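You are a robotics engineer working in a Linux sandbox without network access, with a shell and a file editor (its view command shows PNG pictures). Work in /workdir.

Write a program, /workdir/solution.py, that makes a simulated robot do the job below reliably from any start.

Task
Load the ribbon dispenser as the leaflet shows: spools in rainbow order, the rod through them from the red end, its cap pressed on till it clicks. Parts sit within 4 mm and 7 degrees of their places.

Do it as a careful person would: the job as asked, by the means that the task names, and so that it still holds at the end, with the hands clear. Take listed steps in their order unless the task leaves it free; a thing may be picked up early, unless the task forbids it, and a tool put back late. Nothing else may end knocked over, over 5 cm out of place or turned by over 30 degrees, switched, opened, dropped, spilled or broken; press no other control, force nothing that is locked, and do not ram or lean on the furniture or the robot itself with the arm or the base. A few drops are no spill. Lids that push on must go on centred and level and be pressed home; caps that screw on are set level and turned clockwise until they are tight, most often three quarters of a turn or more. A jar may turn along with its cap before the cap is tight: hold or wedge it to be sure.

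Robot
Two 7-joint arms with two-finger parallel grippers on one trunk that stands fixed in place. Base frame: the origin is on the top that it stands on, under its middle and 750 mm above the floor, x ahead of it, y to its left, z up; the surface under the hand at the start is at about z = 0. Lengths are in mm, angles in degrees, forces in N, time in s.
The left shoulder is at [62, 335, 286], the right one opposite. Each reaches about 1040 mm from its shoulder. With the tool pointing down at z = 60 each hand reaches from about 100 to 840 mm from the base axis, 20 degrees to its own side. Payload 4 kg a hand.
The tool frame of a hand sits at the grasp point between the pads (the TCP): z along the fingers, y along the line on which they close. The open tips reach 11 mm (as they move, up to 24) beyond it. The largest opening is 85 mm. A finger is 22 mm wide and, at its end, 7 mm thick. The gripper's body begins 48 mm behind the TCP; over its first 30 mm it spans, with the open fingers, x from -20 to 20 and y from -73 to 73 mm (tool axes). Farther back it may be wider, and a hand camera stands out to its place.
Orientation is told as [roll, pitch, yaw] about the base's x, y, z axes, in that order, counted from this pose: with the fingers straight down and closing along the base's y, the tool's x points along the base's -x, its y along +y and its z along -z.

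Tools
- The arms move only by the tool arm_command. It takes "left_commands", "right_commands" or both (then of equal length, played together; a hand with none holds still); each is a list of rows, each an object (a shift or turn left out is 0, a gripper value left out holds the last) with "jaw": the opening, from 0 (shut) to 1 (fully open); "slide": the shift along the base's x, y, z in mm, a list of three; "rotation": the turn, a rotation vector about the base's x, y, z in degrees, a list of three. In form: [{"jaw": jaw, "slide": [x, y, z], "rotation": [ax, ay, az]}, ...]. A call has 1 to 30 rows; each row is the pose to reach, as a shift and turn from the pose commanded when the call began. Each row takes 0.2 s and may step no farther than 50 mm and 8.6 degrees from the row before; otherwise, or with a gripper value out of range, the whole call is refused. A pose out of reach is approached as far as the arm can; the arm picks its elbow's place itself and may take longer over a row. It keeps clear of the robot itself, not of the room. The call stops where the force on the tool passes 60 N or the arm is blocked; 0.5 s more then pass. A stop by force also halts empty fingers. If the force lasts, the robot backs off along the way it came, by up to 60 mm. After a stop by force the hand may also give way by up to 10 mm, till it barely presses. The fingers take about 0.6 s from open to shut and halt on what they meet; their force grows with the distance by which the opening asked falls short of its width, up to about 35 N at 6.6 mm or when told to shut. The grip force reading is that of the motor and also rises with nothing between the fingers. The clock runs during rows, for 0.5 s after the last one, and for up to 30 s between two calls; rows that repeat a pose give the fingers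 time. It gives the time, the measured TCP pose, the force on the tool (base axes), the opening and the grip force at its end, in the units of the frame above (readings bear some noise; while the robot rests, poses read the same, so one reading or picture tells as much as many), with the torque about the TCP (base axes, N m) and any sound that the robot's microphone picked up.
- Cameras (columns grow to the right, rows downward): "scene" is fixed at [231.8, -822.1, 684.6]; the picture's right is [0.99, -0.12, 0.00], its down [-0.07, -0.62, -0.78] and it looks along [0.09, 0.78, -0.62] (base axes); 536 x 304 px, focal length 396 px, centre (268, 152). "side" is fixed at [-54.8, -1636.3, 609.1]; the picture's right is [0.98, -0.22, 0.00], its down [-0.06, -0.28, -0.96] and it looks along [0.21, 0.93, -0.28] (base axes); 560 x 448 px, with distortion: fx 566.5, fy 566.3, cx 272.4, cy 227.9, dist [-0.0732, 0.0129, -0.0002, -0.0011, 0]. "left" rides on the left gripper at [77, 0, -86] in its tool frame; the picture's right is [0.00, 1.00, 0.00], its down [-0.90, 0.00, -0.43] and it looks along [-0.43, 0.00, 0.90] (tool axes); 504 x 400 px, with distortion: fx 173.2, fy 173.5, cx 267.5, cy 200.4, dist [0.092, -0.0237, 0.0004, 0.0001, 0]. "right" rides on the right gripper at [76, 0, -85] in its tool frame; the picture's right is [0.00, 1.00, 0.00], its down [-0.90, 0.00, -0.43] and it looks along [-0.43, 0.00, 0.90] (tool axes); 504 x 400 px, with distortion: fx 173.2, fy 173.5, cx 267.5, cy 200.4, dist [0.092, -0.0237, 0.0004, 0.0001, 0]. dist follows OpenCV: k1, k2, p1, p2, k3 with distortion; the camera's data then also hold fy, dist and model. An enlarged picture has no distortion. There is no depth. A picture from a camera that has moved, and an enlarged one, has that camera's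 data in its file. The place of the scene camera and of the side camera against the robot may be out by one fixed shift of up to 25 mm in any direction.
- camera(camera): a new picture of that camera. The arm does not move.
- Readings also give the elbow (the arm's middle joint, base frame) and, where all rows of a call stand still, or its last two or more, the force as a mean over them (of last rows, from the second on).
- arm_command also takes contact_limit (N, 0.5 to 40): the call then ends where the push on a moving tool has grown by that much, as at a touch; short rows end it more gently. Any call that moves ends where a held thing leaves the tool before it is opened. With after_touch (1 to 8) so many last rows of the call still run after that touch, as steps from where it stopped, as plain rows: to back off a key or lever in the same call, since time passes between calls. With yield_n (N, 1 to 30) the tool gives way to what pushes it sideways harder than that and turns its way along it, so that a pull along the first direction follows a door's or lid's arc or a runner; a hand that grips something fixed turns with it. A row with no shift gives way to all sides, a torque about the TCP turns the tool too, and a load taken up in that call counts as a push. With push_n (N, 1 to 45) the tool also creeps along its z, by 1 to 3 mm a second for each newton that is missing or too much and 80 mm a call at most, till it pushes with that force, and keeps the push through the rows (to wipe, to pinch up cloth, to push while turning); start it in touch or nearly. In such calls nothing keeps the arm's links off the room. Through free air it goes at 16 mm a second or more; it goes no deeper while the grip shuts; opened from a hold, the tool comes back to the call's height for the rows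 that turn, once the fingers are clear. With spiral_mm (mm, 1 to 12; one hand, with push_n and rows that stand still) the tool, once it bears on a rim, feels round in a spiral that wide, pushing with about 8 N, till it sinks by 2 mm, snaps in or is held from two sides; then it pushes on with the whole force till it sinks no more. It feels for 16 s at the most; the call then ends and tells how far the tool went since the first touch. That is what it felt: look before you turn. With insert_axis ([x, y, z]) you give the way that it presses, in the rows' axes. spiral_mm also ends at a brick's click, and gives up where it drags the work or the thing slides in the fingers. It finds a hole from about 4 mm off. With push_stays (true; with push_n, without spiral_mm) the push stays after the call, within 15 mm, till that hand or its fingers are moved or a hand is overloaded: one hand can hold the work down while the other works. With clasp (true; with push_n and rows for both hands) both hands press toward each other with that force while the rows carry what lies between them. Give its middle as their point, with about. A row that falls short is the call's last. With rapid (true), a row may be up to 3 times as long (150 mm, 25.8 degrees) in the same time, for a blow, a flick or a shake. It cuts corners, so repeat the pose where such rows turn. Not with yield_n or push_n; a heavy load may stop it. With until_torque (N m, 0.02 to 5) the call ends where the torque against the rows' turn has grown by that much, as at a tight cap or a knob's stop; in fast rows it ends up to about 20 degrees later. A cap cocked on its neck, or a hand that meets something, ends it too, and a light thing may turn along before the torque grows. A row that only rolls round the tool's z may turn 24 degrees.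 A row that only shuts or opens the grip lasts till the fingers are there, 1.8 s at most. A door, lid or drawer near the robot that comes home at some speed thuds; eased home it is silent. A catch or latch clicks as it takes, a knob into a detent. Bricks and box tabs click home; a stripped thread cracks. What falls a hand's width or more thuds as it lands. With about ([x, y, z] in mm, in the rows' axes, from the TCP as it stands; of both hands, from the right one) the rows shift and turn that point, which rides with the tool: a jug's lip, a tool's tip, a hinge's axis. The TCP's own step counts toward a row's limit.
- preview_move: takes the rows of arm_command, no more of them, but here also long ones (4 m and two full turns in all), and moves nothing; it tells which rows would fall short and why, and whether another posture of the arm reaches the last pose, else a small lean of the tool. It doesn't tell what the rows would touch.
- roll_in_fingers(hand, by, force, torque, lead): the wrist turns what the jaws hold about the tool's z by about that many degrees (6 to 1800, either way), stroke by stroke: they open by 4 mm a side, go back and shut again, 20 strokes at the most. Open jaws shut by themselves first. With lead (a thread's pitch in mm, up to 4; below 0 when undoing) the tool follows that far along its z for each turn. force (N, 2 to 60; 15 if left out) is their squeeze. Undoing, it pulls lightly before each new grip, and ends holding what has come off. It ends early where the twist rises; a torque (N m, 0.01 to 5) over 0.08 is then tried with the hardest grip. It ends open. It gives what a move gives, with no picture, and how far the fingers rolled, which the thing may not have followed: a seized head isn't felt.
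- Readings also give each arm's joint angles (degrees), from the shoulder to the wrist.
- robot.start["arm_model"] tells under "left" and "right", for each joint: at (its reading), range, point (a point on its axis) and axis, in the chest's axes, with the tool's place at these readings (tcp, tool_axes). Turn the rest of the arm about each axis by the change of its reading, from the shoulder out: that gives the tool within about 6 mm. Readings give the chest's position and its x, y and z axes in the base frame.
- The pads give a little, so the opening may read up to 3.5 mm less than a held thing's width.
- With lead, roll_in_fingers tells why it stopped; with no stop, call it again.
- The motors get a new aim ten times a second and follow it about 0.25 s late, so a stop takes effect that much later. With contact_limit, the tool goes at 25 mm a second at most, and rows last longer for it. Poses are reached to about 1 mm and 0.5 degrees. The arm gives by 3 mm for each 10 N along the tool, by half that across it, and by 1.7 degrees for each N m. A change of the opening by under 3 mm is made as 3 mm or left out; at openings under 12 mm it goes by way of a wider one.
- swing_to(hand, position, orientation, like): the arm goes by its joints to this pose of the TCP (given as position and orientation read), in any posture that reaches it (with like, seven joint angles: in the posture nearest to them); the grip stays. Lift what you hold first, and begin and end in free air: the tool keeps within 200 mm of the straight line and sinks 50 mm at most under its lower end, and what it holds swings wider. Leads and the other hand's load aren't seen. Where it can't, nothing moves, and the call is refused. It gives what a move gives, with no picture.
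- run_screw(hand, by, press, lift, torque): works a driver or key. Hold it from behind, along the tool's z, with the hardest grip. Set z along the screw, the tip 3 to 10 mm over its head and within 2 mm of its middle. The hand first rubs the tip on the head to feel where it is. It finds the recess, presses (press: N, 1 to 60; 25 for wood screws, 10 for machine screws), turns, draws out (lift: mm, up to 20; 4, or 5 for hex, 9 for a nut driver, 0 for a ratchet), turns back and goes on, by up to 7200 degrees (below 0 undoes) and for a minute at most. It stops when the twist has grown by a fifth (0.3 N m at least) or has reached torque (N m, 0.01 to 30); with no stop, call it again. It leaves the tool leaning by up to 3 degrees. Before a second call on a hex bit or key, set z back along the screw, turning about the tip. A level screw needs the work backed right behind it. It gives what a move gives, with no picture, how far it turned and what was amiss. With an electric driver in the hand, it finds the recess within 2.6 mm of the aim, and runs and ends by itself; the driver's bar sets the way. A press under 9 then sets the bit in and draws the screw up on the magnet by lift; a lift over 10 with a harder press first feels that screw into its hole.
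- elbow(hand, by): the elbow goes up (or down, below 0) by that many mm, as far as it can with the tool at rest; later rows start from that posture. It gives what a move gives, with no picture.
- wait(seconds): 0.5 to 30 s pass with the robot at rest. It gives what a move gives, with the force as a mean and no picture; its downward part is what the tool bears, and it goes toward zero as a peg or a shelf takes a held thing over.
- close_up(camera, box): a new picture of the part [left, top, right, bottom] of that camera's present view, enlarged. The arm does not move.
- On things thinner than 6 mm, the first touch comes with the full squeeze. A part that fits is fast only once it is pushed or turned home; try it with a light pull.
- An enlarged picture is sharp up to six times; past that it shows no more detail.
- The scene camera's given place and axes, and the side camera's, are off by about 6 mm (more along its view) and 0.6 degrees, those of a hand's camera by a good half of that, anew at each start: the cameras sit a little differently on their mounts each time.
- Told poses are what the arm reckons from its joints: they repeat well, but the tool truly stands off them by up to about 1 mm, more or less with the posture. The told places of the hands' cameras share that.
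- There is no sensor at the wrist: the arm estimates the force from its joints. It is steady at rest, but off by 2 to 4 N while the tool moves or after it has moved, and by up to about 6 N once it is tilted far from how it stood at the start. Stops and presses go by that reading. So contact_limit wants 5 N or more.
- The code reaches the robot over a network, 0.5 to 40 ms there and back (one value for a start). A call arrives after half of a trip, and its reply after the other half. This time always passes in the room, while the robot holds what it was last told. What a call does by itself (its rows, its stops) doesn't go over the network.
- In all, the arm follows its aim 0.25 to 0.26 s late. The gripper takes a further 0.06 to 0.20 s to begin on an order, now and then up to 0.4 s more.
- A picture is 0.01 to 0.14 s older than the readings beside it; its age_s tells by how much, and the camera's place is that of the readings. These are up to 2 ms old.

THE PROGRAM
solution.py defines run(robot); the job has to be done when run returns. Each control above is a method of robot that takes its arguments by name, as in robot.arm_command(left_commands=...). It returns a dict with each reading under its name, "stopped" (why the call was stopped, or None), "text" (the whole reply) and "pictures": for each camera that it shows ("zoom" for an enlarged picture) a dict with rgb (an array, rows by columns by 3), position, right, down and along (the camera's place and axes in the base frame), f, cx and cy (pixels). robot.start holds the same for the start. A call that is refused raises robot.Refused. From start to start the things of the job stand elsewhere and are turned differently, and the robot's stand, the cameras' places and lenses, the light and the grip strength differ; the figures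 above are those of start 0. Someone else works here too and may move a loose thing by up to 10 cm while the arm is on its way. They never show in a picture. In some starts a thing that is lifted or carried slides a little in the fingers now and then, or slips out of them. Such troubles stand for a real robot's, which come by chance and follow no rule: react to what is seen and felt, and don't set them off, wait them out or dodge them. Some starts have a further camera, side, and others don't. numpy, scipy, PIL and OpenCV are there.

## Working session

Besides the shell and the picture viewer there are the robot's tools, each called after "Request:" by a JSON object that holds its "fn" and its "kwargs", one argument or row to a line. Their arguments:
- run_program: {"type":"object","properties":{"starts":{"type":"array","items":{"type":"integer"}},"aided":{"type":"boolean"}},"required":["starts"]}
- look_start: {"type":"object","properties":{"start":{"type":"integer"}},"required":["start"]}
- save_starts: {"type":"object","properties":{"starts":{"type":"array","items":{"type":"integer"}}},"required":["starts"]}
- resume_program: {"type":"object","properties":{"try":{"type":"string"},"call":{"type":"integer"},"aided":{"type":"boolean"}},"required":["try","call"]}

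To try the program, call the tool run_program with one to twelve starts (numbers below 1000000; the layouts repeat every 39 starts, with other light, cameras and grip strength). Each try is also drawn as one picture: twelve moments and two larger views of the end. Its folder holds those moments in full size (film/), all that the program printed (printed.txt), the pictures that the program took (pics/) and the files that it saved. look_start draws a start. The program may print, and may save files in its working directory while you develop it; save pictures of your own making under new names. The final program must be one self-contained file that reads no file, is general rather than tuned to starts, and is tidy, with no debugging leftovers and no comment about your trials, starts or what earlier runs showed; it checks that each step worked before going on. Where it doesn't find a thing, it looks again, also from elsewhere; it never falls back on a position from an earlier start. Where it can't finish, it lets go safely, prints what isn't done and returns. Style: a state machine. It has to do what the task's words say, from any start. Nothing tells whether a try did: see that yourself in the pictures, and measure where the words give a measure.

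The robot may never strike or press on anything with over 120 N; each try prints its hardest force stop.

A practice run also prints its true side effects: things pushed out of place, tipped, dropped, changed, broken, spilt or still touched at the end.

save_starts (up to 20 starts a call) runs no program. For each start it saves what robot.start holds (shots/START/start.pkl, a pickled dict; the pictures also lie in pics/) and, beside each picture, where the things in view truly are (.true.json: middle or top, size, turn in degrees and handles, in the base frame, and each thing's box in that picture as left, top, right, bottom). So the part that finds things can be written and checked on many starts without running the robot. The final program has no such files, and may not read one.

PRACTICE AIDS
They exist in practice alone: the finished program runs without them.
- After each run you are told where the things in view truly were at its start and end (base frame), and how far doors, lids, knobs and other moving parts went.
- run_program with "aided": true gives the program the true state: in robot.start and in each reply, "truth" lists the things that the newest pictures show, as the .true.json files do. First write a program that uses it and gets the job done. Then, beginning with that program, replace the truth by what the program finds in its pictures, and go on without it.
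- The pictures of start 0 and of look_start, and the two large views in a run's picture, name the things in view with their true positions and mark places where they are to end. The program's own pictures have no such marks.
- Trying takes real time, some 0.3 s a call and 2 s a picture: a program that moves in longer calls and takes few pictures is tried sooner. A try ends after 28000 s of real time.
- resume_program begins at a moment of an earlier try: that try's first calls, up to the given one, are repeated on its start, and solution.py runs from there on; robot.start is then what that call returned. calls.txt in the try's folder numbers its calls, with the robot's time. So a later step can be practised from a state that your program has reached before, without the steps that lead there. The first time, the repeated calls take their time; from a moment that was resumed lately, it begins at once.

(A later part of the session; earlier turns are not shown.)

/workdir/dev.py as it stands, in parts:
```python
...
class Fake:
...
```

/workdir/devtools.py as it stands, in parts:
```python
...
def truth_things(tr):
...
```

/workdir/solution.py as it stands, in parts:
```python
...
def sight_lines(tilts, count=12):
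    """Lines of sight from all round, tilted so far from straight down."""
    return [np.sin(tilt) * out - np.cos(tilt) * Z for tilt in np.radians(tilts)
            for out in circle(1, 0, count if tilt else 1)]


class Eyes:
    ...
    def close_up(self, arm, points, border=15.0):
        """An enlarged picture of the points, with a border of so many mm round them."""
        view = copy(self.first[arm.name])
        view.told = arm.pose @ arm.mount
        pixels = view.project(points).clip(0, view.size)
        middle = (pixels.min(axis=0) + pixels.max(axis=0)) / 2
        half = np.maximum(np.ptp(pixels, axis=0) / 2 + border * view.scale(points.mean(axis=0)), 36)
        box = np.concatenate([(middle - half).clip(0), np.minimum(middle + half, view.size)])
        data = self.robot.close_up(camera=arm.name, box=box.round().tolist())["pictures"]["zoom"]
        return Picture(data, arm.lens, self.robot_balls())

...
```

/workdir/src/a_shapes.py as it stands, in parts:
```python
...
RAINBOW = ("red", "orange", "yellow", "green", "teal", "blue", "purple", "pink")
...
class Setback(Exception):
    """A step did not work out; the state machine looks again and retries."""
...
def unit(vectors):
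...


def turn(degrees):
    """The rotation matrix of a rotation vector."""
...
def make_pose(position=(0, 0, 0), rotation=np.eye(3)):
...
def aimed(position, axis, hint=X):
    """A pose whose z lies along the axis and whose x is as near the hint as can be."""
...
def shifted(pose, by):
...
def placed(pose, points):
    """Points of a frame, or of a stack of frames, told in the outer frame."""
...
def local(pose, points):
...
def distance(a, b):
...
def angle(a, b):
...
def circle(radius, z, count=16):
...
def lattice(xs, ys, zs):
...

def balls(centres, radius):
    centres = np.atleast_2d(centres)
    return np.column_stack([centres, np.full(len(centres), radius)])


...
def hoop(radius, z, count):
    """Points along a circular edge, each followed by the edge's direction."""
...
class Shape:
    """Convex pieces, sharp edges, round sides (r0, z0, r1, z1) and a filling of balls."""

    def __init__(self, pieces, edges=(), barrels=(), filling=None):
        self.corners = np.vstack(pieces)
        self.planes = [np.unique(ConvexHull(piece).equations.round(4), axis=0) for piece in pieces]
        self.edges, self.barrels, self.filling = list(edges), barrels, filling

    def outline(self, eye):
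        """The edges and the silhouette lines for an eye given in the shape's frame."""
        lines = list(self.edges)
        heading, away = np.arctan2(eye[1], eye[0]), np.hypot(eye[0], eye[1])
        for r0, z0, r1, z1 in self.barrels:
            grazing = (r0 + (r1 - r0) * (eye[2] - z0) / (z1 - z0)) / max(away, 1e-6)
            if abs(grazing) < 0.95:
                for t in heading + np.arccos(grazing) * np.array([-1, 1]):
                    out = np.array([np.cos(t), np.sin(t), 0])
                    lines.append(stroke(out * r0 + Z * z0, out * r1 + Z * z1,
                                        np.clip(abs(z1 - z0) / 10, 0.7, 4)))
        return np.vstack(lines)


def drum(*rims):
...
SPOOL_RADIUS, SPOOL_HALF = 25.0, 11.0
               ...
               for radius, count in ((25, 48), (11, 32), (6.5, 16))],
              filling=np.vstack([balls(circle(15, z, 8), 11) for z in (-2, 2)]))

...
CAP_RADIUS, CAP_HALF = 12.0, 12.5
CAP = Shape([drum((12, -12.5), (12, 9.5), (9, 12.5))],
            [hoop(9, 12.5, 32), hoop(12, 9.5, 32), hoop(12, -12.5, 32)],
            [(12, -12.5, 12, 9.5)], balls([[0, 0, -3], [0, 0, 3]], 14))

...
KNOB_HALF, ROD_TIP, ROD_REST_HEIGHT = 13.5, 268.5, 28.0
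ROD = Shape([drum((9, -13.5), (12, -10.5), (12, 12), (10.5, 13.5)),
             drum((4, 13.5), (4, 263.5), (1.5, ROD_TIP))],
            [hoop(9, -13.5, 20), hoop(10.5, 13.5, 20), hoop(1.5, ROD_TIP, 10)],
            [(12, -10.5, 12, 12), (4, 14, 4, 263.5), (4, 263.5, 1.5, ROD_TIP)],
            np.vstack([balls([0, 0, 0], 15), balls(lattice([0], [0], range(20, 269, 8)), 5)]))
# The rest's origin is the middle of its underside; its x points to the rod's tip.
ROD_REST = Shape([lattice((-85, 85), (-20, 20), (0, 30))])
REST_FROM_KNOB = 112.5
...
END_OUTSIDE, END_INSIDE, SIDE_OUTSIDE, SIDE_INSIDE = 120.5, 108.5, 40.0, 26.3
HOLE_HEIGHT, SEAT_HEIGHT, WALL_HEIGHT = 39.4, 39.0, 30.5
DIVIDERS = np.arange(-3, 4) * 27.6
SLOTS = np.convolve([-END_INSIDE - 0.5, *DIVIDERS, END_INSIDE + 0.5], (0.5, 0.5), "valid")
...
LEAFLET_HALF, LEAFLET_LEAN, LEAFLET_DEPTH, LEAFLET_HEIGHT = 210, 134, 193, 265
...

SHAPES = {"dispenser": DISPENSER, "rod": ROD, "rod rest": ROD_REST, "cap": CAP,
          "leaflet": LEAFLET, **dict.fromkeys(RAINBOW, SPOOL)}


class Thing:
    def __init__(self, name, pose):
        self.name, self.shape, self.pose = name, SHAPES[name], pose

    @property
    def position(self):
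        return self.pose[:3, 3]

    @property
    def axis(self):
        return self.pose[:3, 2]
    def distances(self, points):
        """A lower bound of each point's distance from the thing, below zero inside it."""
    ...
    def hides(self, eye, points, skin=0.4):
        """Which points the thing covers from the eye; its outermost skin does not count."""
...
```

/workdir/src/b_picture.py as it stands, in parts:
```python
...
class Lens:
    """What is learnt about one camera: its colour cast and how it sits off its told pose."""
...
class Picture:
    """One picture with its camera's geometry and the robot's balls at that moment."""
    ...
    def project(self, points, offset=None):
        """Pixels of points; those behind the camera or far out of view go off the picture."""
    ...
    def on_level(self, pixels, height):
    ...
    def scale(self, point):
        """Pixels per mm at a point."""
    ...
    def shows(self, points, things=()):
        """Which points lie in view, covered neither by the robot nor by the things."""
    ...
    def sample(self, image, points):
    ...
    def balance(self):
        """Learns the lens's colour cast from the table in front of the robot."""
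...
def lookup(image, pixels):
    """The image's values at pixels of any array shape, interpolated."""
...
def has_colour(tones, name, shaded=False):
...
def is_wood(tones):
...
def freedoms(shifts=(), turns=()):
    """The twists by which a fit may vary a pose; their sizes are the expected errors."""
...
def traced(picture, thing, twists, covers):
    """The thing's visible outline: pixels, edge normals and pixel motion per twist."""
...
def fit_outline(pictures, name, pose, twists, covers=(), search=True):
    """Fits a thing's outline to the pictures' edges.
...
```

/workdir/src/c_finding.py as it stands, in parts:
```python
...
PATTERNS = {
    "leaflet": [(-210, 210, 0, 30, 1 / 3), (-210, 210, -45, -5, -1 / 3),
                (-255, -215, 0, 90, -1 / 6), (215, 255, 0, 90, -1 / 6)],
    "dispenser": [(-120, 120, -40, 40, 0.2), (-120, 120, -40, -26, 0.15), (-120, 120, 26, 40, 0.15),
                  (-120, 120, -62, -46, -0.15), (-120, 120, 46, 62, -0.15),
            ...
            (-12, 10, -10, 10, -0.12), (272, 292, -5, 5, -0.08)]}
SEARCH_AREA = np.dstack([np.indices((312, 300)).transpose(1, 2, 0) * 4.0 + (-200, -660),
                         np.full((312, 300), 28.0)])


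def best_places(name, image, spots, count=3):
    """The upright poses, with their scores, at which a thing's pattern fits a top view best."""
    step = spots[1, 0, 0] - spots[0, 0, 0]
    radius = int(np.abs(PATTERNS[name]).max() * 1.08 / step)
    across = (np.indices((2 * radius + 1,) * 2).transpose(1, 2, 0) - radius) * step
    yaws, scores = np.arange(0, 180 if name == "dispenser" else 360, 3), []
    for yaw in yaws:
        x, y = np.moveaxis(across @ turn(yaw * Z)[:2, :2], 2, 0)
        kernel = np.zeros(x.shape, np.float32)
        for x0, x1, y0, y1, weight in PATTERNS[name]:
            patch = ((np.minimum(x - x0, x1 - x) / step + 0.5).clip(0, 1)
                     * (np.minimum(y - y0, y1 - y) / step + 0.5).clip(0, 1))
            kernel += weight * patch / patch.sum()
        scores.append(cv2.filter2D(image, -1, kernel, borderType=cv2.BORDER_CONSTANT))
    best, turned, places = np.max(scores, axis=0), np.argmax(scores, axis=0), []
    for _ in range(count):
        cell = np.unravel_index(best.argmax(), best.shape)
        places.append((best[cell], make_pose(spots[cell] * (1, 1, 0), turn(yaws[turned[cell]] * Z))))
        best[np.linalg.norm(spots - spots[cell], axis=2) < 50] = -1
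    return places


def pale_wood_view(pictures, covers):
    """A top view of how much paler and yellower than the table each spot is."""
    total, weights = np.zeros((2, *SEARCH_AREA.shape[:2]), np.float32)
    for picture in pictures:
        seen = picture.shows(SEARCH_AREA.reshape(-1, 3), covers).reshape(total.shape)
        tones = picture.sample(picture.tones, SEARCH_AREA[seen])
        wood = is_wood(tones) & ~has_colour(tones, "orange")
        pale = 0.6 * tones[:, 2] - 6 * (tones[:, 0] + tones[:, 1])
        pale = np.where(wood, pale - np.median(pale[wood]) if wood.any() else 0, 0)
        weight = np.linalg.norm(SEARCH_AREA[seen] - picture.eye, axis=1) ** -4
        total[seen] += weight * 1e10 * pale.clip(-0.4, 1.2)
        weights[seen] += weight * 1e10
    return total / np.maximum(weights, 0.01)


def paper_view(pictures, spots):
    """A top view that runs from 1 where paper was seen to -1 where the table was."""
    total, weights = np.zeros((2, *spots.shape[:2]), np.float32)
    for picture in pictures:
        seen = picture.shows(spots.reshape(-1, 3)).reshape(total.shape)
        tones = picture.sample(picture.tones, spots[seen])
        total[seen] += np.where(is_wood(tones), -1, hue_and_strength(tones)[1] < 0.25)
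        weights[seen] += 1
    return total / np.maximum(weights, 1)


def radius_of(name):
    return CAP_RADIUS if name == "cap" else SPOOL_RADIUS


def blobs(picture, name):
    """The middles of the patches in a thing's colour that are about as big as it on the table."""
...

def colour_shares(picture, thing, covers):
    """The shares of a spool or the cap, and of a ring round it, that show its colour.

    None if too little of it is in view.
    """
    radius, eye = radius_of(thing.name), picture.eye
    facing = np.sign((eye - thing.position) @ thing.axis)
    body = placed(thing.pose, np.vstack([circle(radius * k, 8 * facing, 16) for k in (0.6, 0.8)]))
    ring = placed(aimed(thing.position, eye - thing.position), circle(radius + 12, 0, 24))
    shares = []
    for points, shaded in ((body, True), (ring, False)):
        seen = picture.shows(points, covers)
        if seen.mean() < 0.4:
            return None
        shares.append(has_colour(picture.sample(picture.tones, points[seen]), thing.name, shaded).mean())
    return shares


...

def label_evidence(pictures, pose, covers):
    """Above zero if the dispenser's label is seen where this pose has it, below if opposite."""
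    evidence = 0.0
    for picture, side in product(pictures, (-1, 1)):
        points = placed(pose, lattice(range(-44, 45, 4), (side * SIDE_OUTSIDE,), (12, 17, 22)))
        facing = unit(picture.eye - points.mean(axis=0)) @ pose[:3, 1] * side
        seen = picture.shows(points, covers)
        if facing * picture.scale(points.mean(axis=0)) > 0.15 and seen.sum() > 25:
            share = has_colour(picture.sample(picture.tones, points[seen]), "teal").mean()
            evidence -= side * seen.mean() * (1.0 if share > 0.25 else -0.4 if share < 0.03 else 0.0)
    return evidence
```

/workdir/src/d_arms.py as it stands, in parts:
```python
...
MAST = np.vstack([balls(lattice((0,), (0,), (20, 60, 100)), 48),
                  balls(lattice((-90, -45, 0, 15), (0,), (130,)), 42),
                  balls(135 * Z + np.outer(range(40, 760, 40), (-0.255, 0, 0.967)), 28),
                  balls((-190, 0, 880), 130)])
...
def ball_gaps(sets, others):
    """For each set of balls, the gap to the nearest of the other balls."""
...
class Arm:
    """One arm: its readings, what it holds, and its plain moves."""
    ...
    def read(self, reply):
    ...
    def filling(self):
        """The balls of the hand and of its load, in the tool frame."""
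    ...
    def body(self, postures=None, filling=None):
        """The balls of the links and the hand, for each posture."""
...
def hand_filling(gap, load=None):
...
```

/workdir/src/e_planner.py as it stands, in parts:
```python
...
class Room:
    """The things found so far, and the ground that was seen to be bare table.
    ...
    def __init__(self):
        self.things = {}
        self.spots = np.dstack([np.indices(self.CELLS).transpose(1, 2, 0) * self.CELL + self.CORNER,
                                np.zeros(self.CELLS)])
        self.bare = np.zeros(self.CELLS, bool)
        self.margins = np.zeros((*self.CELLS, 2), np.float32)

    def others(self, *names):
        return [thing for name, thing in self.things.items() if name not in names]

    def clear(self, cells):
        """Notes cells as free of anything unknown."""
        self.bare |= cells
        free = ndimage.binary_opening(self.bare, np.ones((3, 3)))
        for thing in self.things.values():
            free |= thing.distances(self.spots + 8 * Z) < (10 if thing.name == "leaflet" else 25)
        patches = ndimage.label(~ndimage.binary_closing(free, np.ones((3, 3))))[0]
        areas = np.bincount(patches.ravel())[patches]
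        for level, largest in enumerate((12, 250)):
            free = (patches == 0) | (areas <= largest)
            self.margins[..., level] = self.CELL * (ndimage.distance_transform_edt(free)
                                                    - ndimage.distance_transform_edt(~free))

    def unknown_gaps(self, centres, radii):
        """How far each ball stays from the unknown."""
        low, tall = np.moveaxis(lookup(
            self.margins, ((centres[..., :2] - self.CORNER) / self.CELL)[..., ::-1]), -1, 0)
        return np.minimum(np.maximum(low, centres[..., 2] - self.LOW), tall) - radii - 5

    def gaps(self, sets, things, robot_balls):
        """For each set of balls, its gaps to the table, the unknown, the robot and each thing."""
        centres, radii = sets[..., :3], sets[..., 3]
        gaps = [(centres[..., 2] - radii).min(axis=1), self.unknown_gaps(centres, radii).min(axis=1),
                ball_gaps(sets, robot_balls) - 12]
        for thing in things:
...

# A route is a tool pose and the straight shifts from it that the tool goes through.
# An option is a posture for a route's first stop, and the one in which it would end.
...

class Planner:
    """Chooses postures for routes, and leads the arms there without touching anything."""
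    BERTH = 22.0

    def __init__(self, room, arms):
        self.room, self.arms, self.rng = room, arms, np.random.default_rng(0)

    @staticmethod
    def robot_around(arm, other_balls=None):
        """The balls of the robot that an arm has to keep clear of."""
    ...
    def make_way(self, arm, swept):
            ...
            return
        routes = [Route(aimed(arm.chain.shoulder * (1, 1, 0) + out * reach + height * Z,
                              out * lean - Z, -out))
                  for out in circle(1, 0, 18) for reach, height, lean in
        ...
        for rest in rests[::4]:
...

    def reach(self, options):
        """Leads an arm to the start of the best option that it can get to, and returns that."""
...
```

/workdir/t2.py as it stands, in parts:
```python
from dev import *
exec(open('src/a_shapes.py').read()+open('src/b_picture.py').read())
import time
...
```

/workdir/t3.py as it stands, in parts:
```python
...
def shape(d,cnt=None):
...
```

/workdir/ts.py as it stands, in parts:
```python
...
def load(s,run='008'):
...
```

```bash
cd /workdir; python - <<'E'
s=open('src/c_finding.py').read()
a=s.index('    "leaflet": [(-210'); b=s.index('    "dispenser": [(-120'); s=s[:a]+s[b:]
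a=s.index('def paper_view'); b=s.index('def radius_of'); s=s[:a]+s[b:]
s=s.replace('''SEARCH_AREA = np.dstack([np.indices((312, 300)).transpose(1, 2, 0) * 4.0 + (-200, -660),
                         np.full((312, 300), 28.0)])''','''SEARCH_STEP = 4.0
SEARCH_AREA = grid((-200, -660), (312, 300), SEARCH_STEP)''')
s=s.replace('def best_places(name, image, spots, count=3):','def best_places(name, image, count=3):').replace("    step = spots[1, 0, 0] - spots[0, 0, 0]\n","    step, spots = SEARCH_STEP, SEARCH_AREA\n").replace("spots[cell] * (1, 1, 0)","spots[cell]")
s=s.replace('''def pale_wood_view(pictures, covers):
    """A top view of how much paler and yellower than the table each spot is."""
    total, weights = np.zeros((2, *SEARCH_AREA.shape[:2]), np.float32)''','''def pale_wood_view(pictures, height, covers):
    """A top view of how much paler and yellower than the table each spot at that height is."""
    spots = SEARCH_AREA + height * Z
    total, weights = np.zeros((2, *spots.shape[:2]), np.float32)''').replace("SEARCH_AREA.reshape(-1, 3), covers","spots.reshape(-1, 3), covers").replace("SEARCH_AREA[seen]","spots[seen]")
a=s.index('def colour_shares'); b=s.index('def label_evidence')
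s=s[:a]+'''def colour_share(picture, thing, covers):
    """The share of a spool or of the cap that shows its colour; None if little is in view."""
    points = placed(thing.pose, thing.shape.paint)
    facing = (unit(picture.eye - points) * (thing.shape.facing @ thing.pose[:3, :3].T)).sum(axis=1)
    points = points[facing > 0.3]
    seen = picture.shows(points, covers)
    if seen.sum() < max(8, 0.25 * len(points)):
        return None
    return has_colour(picture.sample(picture.tones, points[seen]), thing.name, shaded=True).mean()


def stands_out(picture, thing, covers):
    """Whether a spool or the cap shows its colour, and a ring round it does not."""
    ring = placed(aimed(thing.position, picture.eye - thing.position),
                  circle(radius_of(thing.name) + 12, 0, 24))
    around = has_colour(picture.sample(picture.tones, ring), thing.name).mean()
    return (colour_share(picture, thing, covers) or 0) > 0.6 and around < 0.2


def resting_poses(picture, name, pixel, heights=()):
    """How a spool or the cap at a pixel may lie: poses, with the freedoms of their fits.

    The first is the way it was laid out; at the given heights it may lie in any way.
    """
    def at(height):
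        return picture.on_level(pixel, height)[0]

    half, ways = (CAP_HALF, 2) if name == "cap" else (SPOOL_HALF, 1)
    slide = [9 * X, 9 * Y]
    poses = [(aimed(at(half), up), freedoms(slide)) for up in (Z, -Z)[:ways]]
    poses += [(aimed(at(radius_of(name)), axis), freedoms(slide, [18 * Z]))
              for axis in circle(1, 0, 12)[:6 * ways]]
    for height, axis in product(heights, [Z, *circle(1, 0, 8)[:4 * ways], *circle(1, 1, 6)]):
        pose = aimed(at(height), axis)
        poses.append((pose, freedoms(9 * np.eye(3), 24 * pose[:3, :2].T)))
    return poses


'''+s[b:]
open('src/c_finding.py','w').write(s)

s=open('src/a_shapes.py').read()
s=s.replace('''def balls(centres''','''def grid(corner, counts, step):
    """Spots on the table, in rows along x and columns along y."""
    return np.dstack([np.indices(counts).transpose(1, 2, 0) * step + corner, np.zeros(counts)])


def balls(centres''')
s=s.replace('''    """Convex pieces, sharp edges, round sides (r0, z0, r1, z1) and a filling of balls."""

    def __init__(self, pieces, edges=(), barrels=(), filling=None):''','''    """Convex pieces, sharp edges, round sides (r0, z0, r1, z1) and a filling of balls.

    Coloured rings (radius, z, outward, upward) give painted spots and the way they face.
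    """

    def __init__(self, pieces, edges=(), barrels=(), filling=None, rings=()):''')
s=s.replace('''barrels, filling

''','''barrels, filling
        self.paint = np.array([circle(*ring[:2]) for ring in rings]).reshape(-1, 3)
        self.facing = np.array([circle(*ring[2:]) for ring in rings]).reshape(-1, 3)

''')
s=s.replace('''filling=np.vstack([balls(circle(15, z, 8), 11) for z in (-2, 2)]))''','''filling=np.vstack([balls(circle(15, z, 8), 11) for z in (-2, 2)]),
              rings=[(24, z, 1, 0) for z in (-5, 0, 5)]
              + [(radius, 11 * side, 0, side) for radius in (16, 20) for side in (-1, 1)])''')
s=s.replace('''balls([[0, 0, -3], [0, 0, 3]], 14))''','''balls([[0, 0, -3], [0, 0, 3]], 14),
            [(12, -5, 1, 0), (12, 3, 1, 0), (5, 12.5, 0, 1), (9, -12.5, 0, -1)])''')
s=s.replace('''# The rest's origin''','''KNOB = Shape([drum((9, -13.5), (12, -10.5), (12, 12), (10.5, 13.5))],
             [hoop(9, -13.5, 20), hoop(10.5, 13.5, 20)], [(12, -10.5, 12, 12)])

# The rest's origin''').replace('"rod": ROD, ','"rod": ROD, "knob": KNOB, ')
s=s.replace('''"rod rest": ROD_REST, "cap": CAP,
          "leaflet"''','''"rod rest": ROD_REST,
          "cap": CAP, "leaflet"''')
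s=s.replace('''

class Thing:''','''

# Where each part belongs, in the dispenser's frame.
HOMES = {"rod": aimed((-END_OUTSIDE - KNOB_HALF, 0, HOLE_HEIGHT), X, Z),
         "cap": aimed((END_OUTSIDE + CAP_HALF, 0, HOLE_HEIGHT), X, Z),
         **{name: aimed((x, 0, SEAT_HEIGHT), X, Z) for name, x in zip(RAINBOW, SLOTS)}}


class Thing:''').replace("\n\n\n# Where each part","\n\n# Where each part")
open('src/a_shapes.py','w').write(s)

s=open('src/e_planner.py').read()
s=s.replace('''        self.things = {}
        self.spots = np.dstack([np.indices(self.CELLS).transpose(1, 2, 0) * self.CELL + self.CORNER,
                                np.zeros(self.CELLS)])
''','''        self.things = {}
        self.lost = set()  # things that are no longer where they were last seen
        self.fitted = {}   # the poses, in the dispenser's frame, of the parts that sit in it
        self.spots = grid(self.CORNER, self.CELLS, self.CELL)
''')
s=s.replace('''        return [thing for name, thing in self.things.items() if name not in names]
''','''        return [thing for name, thing in self.things.items()
                if name not in names and name not in self.lost]

    def knows(self, name):
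        return name in self.things and name not in self.lost

    def put(self, name, pose):
        """Notes where a thing is; what sits in the dispenser moves along with it."""
        self.things[name] = Thing(name, pose)
        self.lost.discard(name)
        self.fitted.pop(name, None)
        if name == "dispenser":
            self.things.update({part: Thing(part, pose @ seat) for part, seat in self.fitted.items()})

    def fit(self, name, seat):
        self.put(name, self.things["dispenser"].pose @ seat)
        self.fitted[name] = seat

    def lose(self, name):
        self.lost.add(name)
        self.fitted.pop(name, None)

    def remove(self, name):
        self.things.pop(name, None)
        self.fitted.pop(name, None)
''')
a=s.index("# A route is a tool pose"); b=s.index("class Planner:")
s=s[:a]+'''# A route is a few tool poses that are joined by straight moves. An option holds
# an arm's postures for the first and the last of them.
Route = namedtuple("Route", "poses cost")
Option = namedtuple("Option", "cost arm route posture last")


def route_by(pose, *shifts, cost=0.0):
    """The route through a pose shifted in each of these ways, or to the pose alone."""
    return Route([shifted(pose, shift) for shift in shifts or (0,)], cost)


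def stops_along(routes, spacing):
    """The same number of poses along each route, about that far apart."""
    keys = np.array([route.poses for route in routes]).swapaxes(0, 1)
    stops = [keys[0]]
    for a, b in zip(keys, keys[1:]):
        shift = b[:, :3, 3] - a[:, :3, 3]
        twist = Rotation.from_matrix(b[:, :3, :3] @ a[:, :3, :3].swapaxes(1, 2)).as_rotvec(degrees=True)
        count = int(np.linalg.norm(np.hstack([shift, 3 * twist]), axis=1).max() / spacing) + 1
        stops += [make_pose(a[:, :3, 3] + shift * share, turn(twist * share) @ a[:, :3, :3])
                  for share in (np.arange(count) + 1) / count]
    return np.stack(stops, axis=1)


'''+s[b:]
s=s.replace('''        routes = [Route(aimed(arm.chain.shoulder * (1, 1, 0) + out * reach + height * Z,
                              out * lean - Z, -out))''','''        routes = [route_by(aimed(arm.chain.shoulder * (1, 1, 0) + out * reach + height * Z,
                                 out * lean - Z, -out))''')
open('src/e_planner.py','w').write(s)
E
cat > src/f_eyes.py <<'E'
# ------------------------------------------------------------------- looking

# A spool's top seen along a ray of a hand camera; a mark names one spool at one place.
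Sighting = namedtuple("Sighting", "camera told ray mark error")


def sight_lines(tilts, count=8):
    """Lines of sight from all round, tilted so far from straight down."""
    return [np.sin(tilt) * out - np.cos(tilt) * Z for tilt in np.radians(tilts)
            for out in circle(1, 0, count if tilt else 1)]


def on_table(thing):
    """Whether a spool or the cap stands on the table on one of its faces."""
    return abs(thing.axis[2]) > 0.99 and thing.position[2] < 16


class Eyes:
    """Takes pictures with the hand cameras and keeps the room up to date from them."""

    def __init__(self, robot, room, arms, planner):
        self.robot, self.room, self.arms, self.planner = robot, room, arms, planner
        self.first, self.album, self.sightings, self.moves = {}, [], [], Counter()
        self.searched = np.zeros(room.CELLS, bool)
        self.label_votes = 0.0
        feet = np.vstack([MAST[:7], *(arm.chain.column for arm in arms),
                          *(arm.body()[0, :10] for arm in arms)])
        room.clear(inside_hull(feet, room.spots, 50))
        for name in ("scene", "left", "right"):
            lens = next((arm.lens for arm in arms if arm.name == name), Lens())
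            self.first[name] = Picture(robot.start["pictures"][name], lens, self.robot_balls())
            self.first[name].balance()
            self.map_ground(self.first[name])

    def robot_balls(self):
        parts = [np.vstack([arm.chain.column, arm.body(filling=hand_filling(arm.gap))[0]])
                 for arm in self.arms]
        return np.vstack([MAST, *parts])

    def covers(self, *names):
        """The things that may hide the named ones, held things included."""
        held = [arm.carried for arm in self.arms if arm.load and arm.load.name not in names]
        return self.room.others("rod rest", *names) + held

    def close_up(self, arm, points, border=15.0):
        """An enlarged picture of the points, with a border of so many mm round them."""
        view = copy(self.first[arm.name])
        view.told = arm.pose @ arm.mount
        pixels = view.project(points)
        ahead = pixels[:, 0] > -1e4
        if not ahead.any():
            raise Setback(f"the {arm.name} camera looks the wrong way")
        pixels = pixels[ahead].clip(0, view.size)
        middle = (pixels.min(axis=0) + pixels.max(axis=0)) / 2
        half = np.ptp(pixels, axis=0) / 2 + border * view.scale(points[ahead].mean(axis=0))
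        half = np.maximum(half, max(36, 0.6 * half.max()))
        box = np.concatenate([(middle - half).clip(0), np.minimum(middle + half, view.size)])
        data = self.robot.close_up(camera=arm.name, box=box.round().tolist())["pictures"]["zoom"]
        return Picture(data, arm.lens, self.robot_balls())

    def views(self, arms, points, lines, distances, covers=()):
        """Options from which a camera has the points in clear view along one of the lines."""
        options = []
        for arm in arms:
            sight = np.linalg.inv(make_pose(arm.mount[:3, 3], turn(-12 * Y)))
            robot = np.vstack([arm.chain.column, self.planner.robot_around(arm)])
            routes = []
            for line, (rank, away) in product(lines, enumerate(distances)):
                eye = points.mean(axis=0) - away * line
                rays = balls(np.linspace(points, eye, 30)[2:].reshape(-1, 3), 0)
                if ball_gaps(rays[None], robot) > 0 and not any(
                        cover.hides(eye, points).any() for cover in covers):
                    routes += [route_by(aimed(eye, line, Z) @ make_pose(rotation=turn(roll * Z)) @ sight,
                                        cost=0.5 * rank) for roll in range(0, 360, 45)]
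            options += self.planner.options(arm, routes, arm.filling(), self.room.others())
        return sorted(options, key=lambda option: option.cost)

    def look_from(self, options):
        """Goes to the best of the views and looks; returns the arm and its picture."""
        arm = self.planner.reach(options).arm
        return arm, self.look(arm)

    def look(self, arm):
        data = self.robot.camera(camera=arm.name)["pictures"][arm.name]
        picture = Picture(data, arm.lens, self.robot_balls())
        self.notice(picture)
        return picture

    def notice(self, picture):
        """Checks the known things against a picture and seeks the others in it."""
        self.album = [*self.album[-5:], picture]
        held = [arm.load.name for arm in self.arms if arm.load]
        for name, follow, seek in (("dispenser", self.follow_dispenser, self.seek_dispenser),
                                   ("rod", self.follow_rod, self.seek_rod),
                                   *((name, self.follow_part, self.seek_part)
                                     for name in (*RAINBOW, "cap"))):
            if self.room.knows(name):
                follow(name, picture)
            if not self.room.knows(name) and name not in held:
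                seek(name, picture)
        if "rod rest" in self.room.things and "leaflet" not in self.room.things:
            self.seek_leaflet()
        self.map_ground(picture)
        self.calibrate()

    def lose(self, name):
        """Starts a new search; the earlier pictures are out of date."""
        self.room.lose(name)
        self.searched[:] = False
        self.album = self.album[-1:]

    def map_ground(self, picture):
        spots = self.room.spots
        seen = picture.shows(spots.reshape(-1, 3), self.covers()).reshape(self.room.CELLS)
        self.room.clear(seen & is_wood(picture.sample(picture.tones, spots)))
        if any(picture.lens is arm.lens for arm in self.arms):
            offset = picture.eye - spots
            self.searched |= seen & (offset[..., 2] / (offset ** 2).sum(axis=2) > 1 / 650)

    def on_free_ground(self, point):
        return self.room.margin(point)[1] > -15 and not any(
            thing.distances(point[None])[0] < 0 for thing in self.room.others()
            if thing.name == "leaflet")

    @staticmethod
    def in_good_view(picture, thing, covers):
        outline = traced(picture, thing, freedoms([X]), covers)[0]
        return (len(outline) > 0.3 * len(thing.shape.outline(local(thing.pose, picture.eye)))
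                and np.linalg.norm(picture.eye - thing.position) < 480)

    # The spools and the cap

    def follow_part(self, name, picture):
        thing, covers = self.room.things[name], self.covers(name)
        share = colour_share(picture, thing, covers)
        if share is None or picture.scale(thing.position) < 0.3 or name in self.room.fitted:
            return
        fit = fit_outline([picture], name, thing.pose, freedoms([8 * X, 8 * Y]), covers)
        if fit.quality > 0.45 and stands_out(picture, Thing(name, fit.pose), covers):
            if on_table(thing):
                self.room.put(name, fit.pose)
                self.note_sighting(picture, name, fit)
        elif share < 0.45 and picture.shows(placed(thing.pose, thing.shape.corners)).all():
            self.lose(name)

    def seek_part(self, name, picture):
        covers, best = self.covers(name), None
        for pixel in blobs(picture, name):
            point = picture.on_level(pixel, 20)[0]
            if self.on_free_ground(point) and picture.scale(point) > 0.25:
                fit = self.identify(name, picture, pixel, covers, thorough=name in self.room.lost)
                if fit and (best is None or fit.quality > best.quality):
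                    best = fit
        if best:
            self.moves[name] += 1
            self.room.put(name, best.pose)
            self.note_sighting(picture, name, best)

    def identify(self, name, picture, pixel, covers, thorough):
        """The best fit of a spool or the cap at a pixel, if there is a good one."""
        heights = [height for height in (42, 58, 75) if thorough and any(
            thing.distances(picture.on_level(pixel, height))[0] < 30 for thing in covers
            if thing.name in ("dispenser", "rod"))]
        fits = []
        for pose, twists in resting_poses(picture, name, pixel, heights)[:None if thorough else 1]:
            fit = fit_outline([picture], name, pose, twists, covers)
            if fit.count > 30 and stands_out(picture, Thing(name, fit.pose), covers):
                fits.append(fit._replace(quality=fit.quality - 0.01 * len(twists)))
                if fit.quality > 0.85:
                    break
        best = max(fits, key=lambda fit: fit.quality, default=None)
        return best if best and best.quality > 0.45 else None

    def note_sighting(self, picture, name, fit):
        top = fit.pose[:3, 3] + SPOOL_HALF * Z
        offset = picture.eye - top
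        away = np.linalg.norm(offset)
        if (name in RAINBOW and on_table(Thing(name, fit.pose)) and fit.quality > 0.6
                and offset[2] > 0.55 * away):
            camera = [arm.lens for arm in self.arms].index(picture.lens)
            self.sightings.append(Sighting(camera, picture.told, unit(local(picture.pose(), top)),
                                           f"{name} {self.moves[name]}",
                                           0.4 + 0.002 * away ** 2 / offset[2]))

    def calibrate(self):
        """Finds how the hand cameras sit, such that all sightings of each spool agree."""
        if len(self.sightings) < 6:
            return
        cameras, told, rays, marks, errors = map(np.array, zip(*self.sightings))
        marks = np.unique(marks, return_inverse=True)[1]
        blend = (marks == marks[:, None]) / errors ** 2
        blend /= blend.sum(axis=1, keepdims=True)

        def misses(values):
            offsets = values.reshape(2, 6)[cameras]
            poses = told @ make_pose(offsets[:, :3], turn(offsets[:, 3:]))
            eyes, lines = poses[:, :3, 3], (poses[:, :3, :3] @ rays[..., None])[..., 0]
            tops = (eyes + lines * (2 * SPOOL_HALF - eyes[:, 2:]) / lines[:, 2:])[:, :2]
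            return np.concatenate([((tops - blend @ tops) / errors[:, None]).ravel(),
                                   values / np.tile(np.repeat((2.5, 0.3), 3), 2)])

        start = np.concatenate([arm.lens.offset for arm in self.arms])
        offsets = least_squares(misses, start, loss="soft_l1", max_nfev=8).x.reshape(2, 6)
        for arm, offset in zip(self.arms, offsets):
            arm.lens.offset = offset

    # The dispenser

    def follow_dispenser(self, name, picture):
        thing, covers = self.room.things[name], self.covers(name)
        if not self.in_good_view(picture, thing, covers):
            return
        fit = fit_outline([picture], name, thing.pose, freedoms([8 * X, 8 * Y], [3 * Z]), covers)
        rivals = [fit_outline([picture], name, shifted(fit.pose, fit.pose[:3, 0] * x),
                              freedoms([X, Y], [Z]), covers, search=False).quality
                  for x in DIVIDERS if x]
        if fit.quality > max(0.3, max(rivals) - 0.03):
            self.room.put(name, fit.pose)
            self.read_label([picture])
        else:
            self.lose(name)

    def seek_dispenser(self, name, _picture):
        covers = self.covers(name, *self.room.fitted)
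        fits = [fit_outline(self.album, name, pose, freedoms([14 * X, 14 * Y], [5 * Z]), covers)
                for score, pose in best_places(name, pale_wood_view(self.album, 28, covers))
                if score > 0.1 and self.on_free_ground(pose[:3, 3])]
        best = max(fits, key=lambda fit: fit.quality, default=None)
        if best and best.quality > (0.3 if self.room.fitted else 0.42) and best.count > 150:
            before = self.room.things.get(name)
            back = before is not None and before.pose[:3, 0] @ best.pose[:3, 0] < 0
            self.room.put(name, best.pose @ make_pose(rotation=turn(180 * back * Z)))
            self.label_votes = 0.0
            self.read_label(self.album)

    def read_label(self, pictures):
        """Turns the dispenser's frame round if its label shows on the other side."""
        pose = self.room.things["dispenser"].pose
        self.label_votes += label_evidence(pictures, pose, self.covers("dispenser"))
        if self.label_votes < 0 and not self.room.fitted:
            self.room.put("dispenser", pose @ make_pose(rotation=turn(180 * Z)))
            self.label_votes *= -1

    # The rod, its rest and the leaflet

    def fit_rod(self, pictures, pose, slack=1.0):
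        """Fits the rod where it lies; its quality is the worse of the shaft's and the knob's."""
        covers, along, across = self.covers("rod"), pose[:3, 2], unit(np.cross(Z, pose[:3, 2]))
        fit = fit_outline(pictures, "rod", pose,
                          freedoms([12 * slack * along, 6 * slack * across], [2 * slack * Z]), covers)
        knob = fit_outline(pictures, "knob", fit.pose, freedoms([3 * along, 2 * across]), covers)
        return fit._replace(quality=min(fit.quality, knob.quality + 0.1))

    def follow_rod(self, name, picture):
        thing = self.room.things[name]
        if (name not in self.room.fitted and self.in_good_view(picture, thing, self.covers(name))
                and picture.shows(thing.position[None], self.covers(name))[0]):
            fit = self.fit_rod([picture], thing.pose)
            if fit.quality > 0.25:
                self.room.put(name, fit.pose)
            else:
                self.lose(name)

    def seek_rod(self, name, _picture):
        covers, fits = self.covers(name), []
        for knob, tip in ((ROD_REST_HEIGHT,) * 2, (12, 4))[:1 + (name in self.room.lost)]:
            view = pale_wood_view(self.album, (knob + tip) / 2, covers)
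            for score, pose in best_places(name, view):
                if score > 0.2 and self.on_free_ground(pose[:3, 3]):
                    axis = pose[:3, 0] * ROD_TIP + (tip - knob) * Z
                    fits.append(self.fit_rod(self.album, aimed(pose[:3, 3] + knob * Z, axis, Z), 1.8))
        best = max(fits, key=lambda fit: fit.quality, default=None)
        if best and best.quality > 0.42:
            self.room.put(name, best.pose)
            if abs(best.pose[2, 3] - ROD_REST_HEIGHT) < 1:
                middle = placed(best.pose, [REST_FROM_KNOB * Z])[0] * (1, 1, 0)
                self.room.put("rod rest", aimed(middle, Z, best.pose[:3, 2]))

    def seek_leaflet(self):
        """Looks for the leaflet on either side of the rod's rest."""
        for side in (0, 180):
            pose = self.room.things["rod rest"].pose @ make_pose(rotation=turn(side * Z))
            pose = shifted(pose, 100 * pose[:3, 1])
            fit = fit_outline(self.album, "leaflet", pose, freedoms([40 * X, 40 * Y], [4 * Z]))
            face = placed(fit.pose, lattice(range(-180, 181, 20), (0,), (0,))
                          + 0.1 * np.array([0, LEAFLET_LEAN, LEAFLET_HEIGHT]))
            tones = np.vstack([picture.sample(picture.tones, face[picture.shows(face)])
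                               for picture in self.album])
            if fit.quality > 0.55 and fit.count > 70 and is_wood(tones).mean() < 0.3:
                self.room.put("leaflet", fit.pose)


E
python - <<'E'
s=open('/workdir/src/a_shapes.py').read()
s=s.replace('''def balls(centres''','''def inside_hull(corners, spots, border):
    """Which spots lie, seen from above, within a border round the corners' hull."""
    sides = ConvexHull(corners[:, :2], qhull_options="QJ").equations
    return (spots[..., :2] @ sides[:, :2].T + sides[:, 2]).max(axis=-1) < border


def balls(centres''')
open('/workdir/src/a_shapes.py','w').write(s)
s=open('/workdir/src/e_planner.py').read()
s=s.replace('''    def unknown_gaps(self, centres, radii):
        """How far each ball stays from the unknown."""
        low, tall = np.moveaxis(lookup(
            self.margins, ((centres[..., :2] - self.CORNER) / self.CELL)[..., ::-1]), -1, 0)
''','''    def margin(self, points):
        """How far points lie from low unknown things, and from tall ones."""
        cells = (points[..., :2] - self.CORNER) / self.CELL
        return np.moveaxis(lookup(self.margins, cells[..., ::-1]), -1, 0)

    def unknown_gaps(self, centres, radii):
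        low, tall = self.margin(centres)
''')
open('/workdir/src/e_planner.py','w').write(s)
E
cat > t5.py <<'E'
from ts import *
import time
for s in (0,1,12,17,19,38):
    log,st,marg=pickle.load(open(f'runs/008_start{s}/log.pkl','rb')); r=Fake(s); T=truth_things(st['truth'])
    arms=[Arm(r,n) for n in('left','right')]; arms[0].other,arms[1].other=arms[1],arms[0]
    room=Room(); planner=Planner(room,arms); t=time.time(); E=Eyes(r,room,arms,planner); print('START',s)
    pics=[E.first['left'],E.first['right']]+[Picture(dict(st['pictures'][n],rgb=rgb,position=told[:3,3],right=told[:3,0],down=told[:3,1],along=told[:3,2]),E.first[n].lens,rb) for n,rgb,told,rb in log]
    for p in pics:
        E.notice(p); print('  ',round(time.time()-t,1),' '.join(f"{n[:3] if n!='rod rest' else 'rst'}:{distance(th.pose,T[n].pose):.1f}{'L'*(n in room.lost)}" for n,th in sorted(room.things.items())))
    print('  ',[a.lens.offset for a in arms],len(E.sightings),E.label_votes,[round(angle(room.things[n].pose[:3,k],T[n].pose[:3,k]),1) for n,k in (('dispenser',0),('rod',2)) if n in room.things])
E
python t5.py
```

```text
START 0
   1.3 blu:10.7 cap:9.4 dis:8.7 lea:5.5 pin:9.6 rod:6.0 rst:6.9 tea:7.3
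   1.4 blu:1.0 cap:1.9 dis:8.7 lea:5.5 pin:1.0 rod:6.0 rst:6.9 tea:7.3
   1.7 blu:1.0 cap:1.9 dis:5.4 gre:6.9 lea:5.5 ora:5.4 pin:1.0 pur:2.5 rod:5.8 rst:6.9 tea:6.5
   1.9 blu:1.0 cap:1.9 dis:1.5 gre:6.9 lea:5.5 ora:1.6 pin:1.0 pur:2.4 rod:2.5 rst:6.9 tea:1.2
   2.1 blu:1.0 cap:1.9 dis:1.5 gre:6.9 lea:5.5 ora:1.4 pin:1.0 pur:2.0 rod:1.3 rst:6.9 tea:1.4
   2.4 blu:1.0 cap:1.9 dis:5.6 gre:6.6 lea:5.5 ora:11.9 pin:1.0 pur:2.0 red:1.3 rod:1.3 rst:6.9 tea:1.4 yel:1.7
   2.7 blu:2.9 cap:2.0 dis:2.6 gre:6.6 lea:5.5 ora:11.9 pin:1.0 pur:2.0 red:2.6 rod:1.3 rst:6.9 tea:1.4 yel:2.8
   3.1 blu:4.6 cap:1.4 dis:0.9 gre:1.5 lea:5.5 ora:1.2 pin:2.1 pur:2.0 red:1.6 rod:0.4 rst:6.9 tea:1.6 yel:1.1
   [array([-0.2,  2.6,  6.2, -0.2,  0.1, -0.1]), array([-0.5,  0.6, -9.1, -0.4, -0.1,  0. ])] 28 0.4 [0.1, 0.4]
START 1
   1.1 dis:2.9 gre:1.1 ora:0.2 pin:2.9 pur:1.8 red:1.9 yel:4.9
   2.3 blu:5.5 cap:5.5 dis:3.5 gre:1.8 ora:0.2 pin:3.2 pur:1.8 red:2.4 tea:2.6 yel:4.2
   3.4 blu:5.1 cap:3.7 dis:3.5 gre:1.8 ora:0.2 pin:3.2 pur:1.8 red:2.4 tea:2.6 yel:2.5
   4.8 blu:5.1 cap:4.8 dis:3.0 gre:0.9 ora:0.2 pin:1.9 pur:1.8 red:2.0 tea:2.6 yel:3.2
   6.4 blu:3.5 cap:4.8 dis:2.2 gre:2.2 ora:3.2 pin:1.8 pur:2.0 red:1.9 tea:1.6 yel:3.2
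   7.9 blu:1.3 cap:4.8 dis:2.2 gre:2.2 ora:3.2 pin:1.8 pur:2.0 red:1.9 tea:1.6 yel:1.8
   9.4 blu:1.3 cap:4.8 dis:2.2 gre:2.2 ora:3.2 pin:1.8 pur:2.0 red:1.9 tea:1.6 yel:1.8
   11.3 blu:0.3 cap:0.8 dis:0.9 gre:2.2 lea:1.4 ora:3.2 pin:0.7 pur:2.0 red:1.9 rod:1.3 rst:1.5 tea:1.6 yel:0.9
   [array([ 1.5, -1.7, -2.2,  0.1, -0.2, -0.2]), array([2.9, 0.2, 5.9, 0. , 0. , 0. ])] 28 0.0 [179.8, 0.1]
START 12
   1.2 cap:3.8 lea:5.3 ora:4.5 pur:4.4 red:4.6 rod:4.4 rst:4.1 tea:3.3 yel:4.6
   1.8 cap:4.6 lea:5.3 ora:4.5 pin:3.5 pur:4.4 red:4.6 rod:4.4 rst:4.1 tea:3.3 yel:4.2
   2.7 cap:4.6 gre:4.4 lea:5.3 ora:3.3 pin:3.5 pur:6.0 red:4.6 rod:3.5 rst:4.1 tea:2.8 yel:4.2
   3.6 cap:4.6 gre:1.6 lea:5.3 ora:1.3 pin:3.5 pur:1.5 red:4.6 rod:1.6 rst:4.1 tea:1.7 yel:4.2
   4.6 cap:4.6 gre:1.6 lea:5.3 ora:1.5 pin:3.5 pur:0.3 red:4.6 rod:0.6 rst:4.1 tea:1.7 yel:4.2
   5.7 blu:3.5 cap:4.6 dis:1.1 gre:3.8 lea:5.3 ora:4.3 pin:3.5 pur:6.7 red:1.9 rod:1.7 rst:4.1 tea:2.0 yel:4.2
   6.1 blu:1.5 cap:2.0 dis:1.2 gre:3.8 lea:5.3 ora:4.3 pin:1.3 pur:6.7 red:0.8 rod:1.0 rst:4.1 tea:0.4 yel:1.1
   6.4 blu:1.5 cap:2.4 dis:1.4 gre:0.1 lea:5.3 ora:1.2 pin:1.3 pur:6.7 red:4.7 rod:1.5 rst:4.1 tea:1.4 yel:1.1
   [array([-0.5, -2.5, -0.2,  0.2,  0.1, -0. ]), array([ 0.7, -1.6, -1. ,  0.1,  0. , -0.5])] 32 0.4 [179.8, 0.4]
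START 17
   1.2 cap:6.4 dis:2.9 lea:5.0 ora:4.5 pin:307.4 red:9.4 rod:5.0 rst:4.7 yel:4.7
   1.4 blu:9.4 cap:11.1 dis:2.9 lea:5.0 ora:4.5 pin:301.3 red:9.6 rod:5.0 rst:4.7 yel:10.1
   1.7 blu:9.4 cap:11.1 dis:5.2 gre:9.5 lea:5.0 ora:4.5 pin:301.3 pur:7.6 red:9.6 rod:3.8 rst:4.7 tea:7.4 yel:10.1
   1.8 blu:9.4 cap:11.1 dis:5.2 gre:9.5 lea:5.0 ora:2.0 pin:301.3 pur:7.6 red:9.6 rod:2.9 rst:4.7 tea:7.4 yel:10.1
   1.9 blu:9.4 cap:11.1 dis:5.2 gre:9.5 lea:5.0 ora:2.0 pin:301.3 pur:7.6 red:9.6 rod:0.8 rst:4.7 tea:7.4 yel:10.1
   2.3 blu:2.6 cap:11.1 dis:3.9 gre:2.4 lea:5.0 ora:5.7 pin:301.3 pur:7.6 red:9.6 rod:5.3 rst:4.7 tea:7.4 yel:3.9
   2.6 blu:4.0 cap:1.9 dis:1.2 gre:2.4 lea:5.0 ora:5.7 pin:308.8 pur:7.6 red:1.4 rod:5.3 rst:4.7 tea:7.4 yel:1.3
   2.9 blu:4.0 cap:2.3 dis:0.6 gre:0.6 lea:5.0 ora:0.7 pin:308.8 pur:7.6 red:1.4 rod:0.9 rst:4.7 tea:7.4 yel:1.6
   [array([ 0.6,  4. , -3.9, -0.2, -0.1,  0. ]), array([ 1.8,  1.2, -6.5, -0.1,  0.2,  0.2])] 23 0.5159420289855072 [0.3, 0.1]
START 19
   1.2 lea:0.9 ora:5.5 pin:4.6 pur:3.9 rod:0.6 rst:0.9 yel:3.3
   1.7 blu:14.5 lea:0.9 ora:5.5 pin:6.3 pur:3.9 rod:0.6 rst:0.9 yel:5.7
   2.3 blu:14.5 gre:7.3 lea:0.9 ora:4.8 pin:6.3 pur:4.8 rod:4.5 rst:0.9 yel:5.7
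   3.1 blu:14.5 gre:7.3 lea:0.9 ora:1.1 pin:6.3 pur:4.8 rod:1.1 rst:0.9 yel:5.7
   3.9 blu:4.8 dis:2.3 gre:7.3 lea:0.9 ora:1.1 pin:6.3 pur:5.5 red:2.8 rod:4.4 rst:0.9 tea:4.2 yel:5.7
   4.1 blu:4.6 dis:2.3 gre:7.3 lea:0.9 ora:1.1 pin:2.7 pur:5.5 red:3.5 rod:4.4 rst:0.9 tea:4.2 yel:1.6
   4.4 blu:4.6 dis:2.3 gre:2.1 lea:0.9 ora:1.2 pin:2.7 pur:1.7 red:1.7 rod:1.7 rst:0.9 tea:1.2 yel:1.2
   [array([-0.6, -2.1,  3.7,  0. , -0. , -0.1]), array([-2.2, -2.8, -5.9,  0.1, -0.1, -0.2])] 24 0.0 [179.9, 0.2]
START 38
   1.4 blu:9.4 dis:2.8 gre:5.1 ora:7.0 red:7.5 yel:6.1
   2.6 blu:8.2 cap:9.5 dis:2.8 gre:5.1 ora:7.0 pin:206.6 pur:4.5 red:7.0 tea:4.0 yel:9.2
   4.2 blu:4.1 cap:6.3 dis:2.7 gre:5.1 ora:7.0 pin:211.1 pur:4.5 red:1.4 tea:3.4 yel:4.5
   5.9 blu:12.7 cap:14.3 dis:0.9 gre:5.1 ora:7.0 pin:208.3 pur:4.5 red:6.5 tea:3.4 yel:6.7
   7.6 blu:2.1 cap:1.8 dis:0.9 gre:5.1 ora:7.0 pin:208.3 pur:4.5 red:6.5 tea:3.4 yel:6.7
   9.3 blu:3.5 cap:1.8 dis:0.9 gre:5.1 ora:7.0 pin:208.3 pur:4.5 red:6.5 tea:3.4 yel:6.7
   11.2 blu:0.5 cap:1.3 dis:0.9 gre:5.1 ora:7.0 pin:212.0 pur:4.5 red:0.8 tea:3.4 yel:6.7
   [array([ 1.5, -0.8,  6.8, -0.1,  0.2,  0. ]), array([-2.9,  4.1,  4.4, -0. , -0. , -0.4])] 25 0.0 [0.5]
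```

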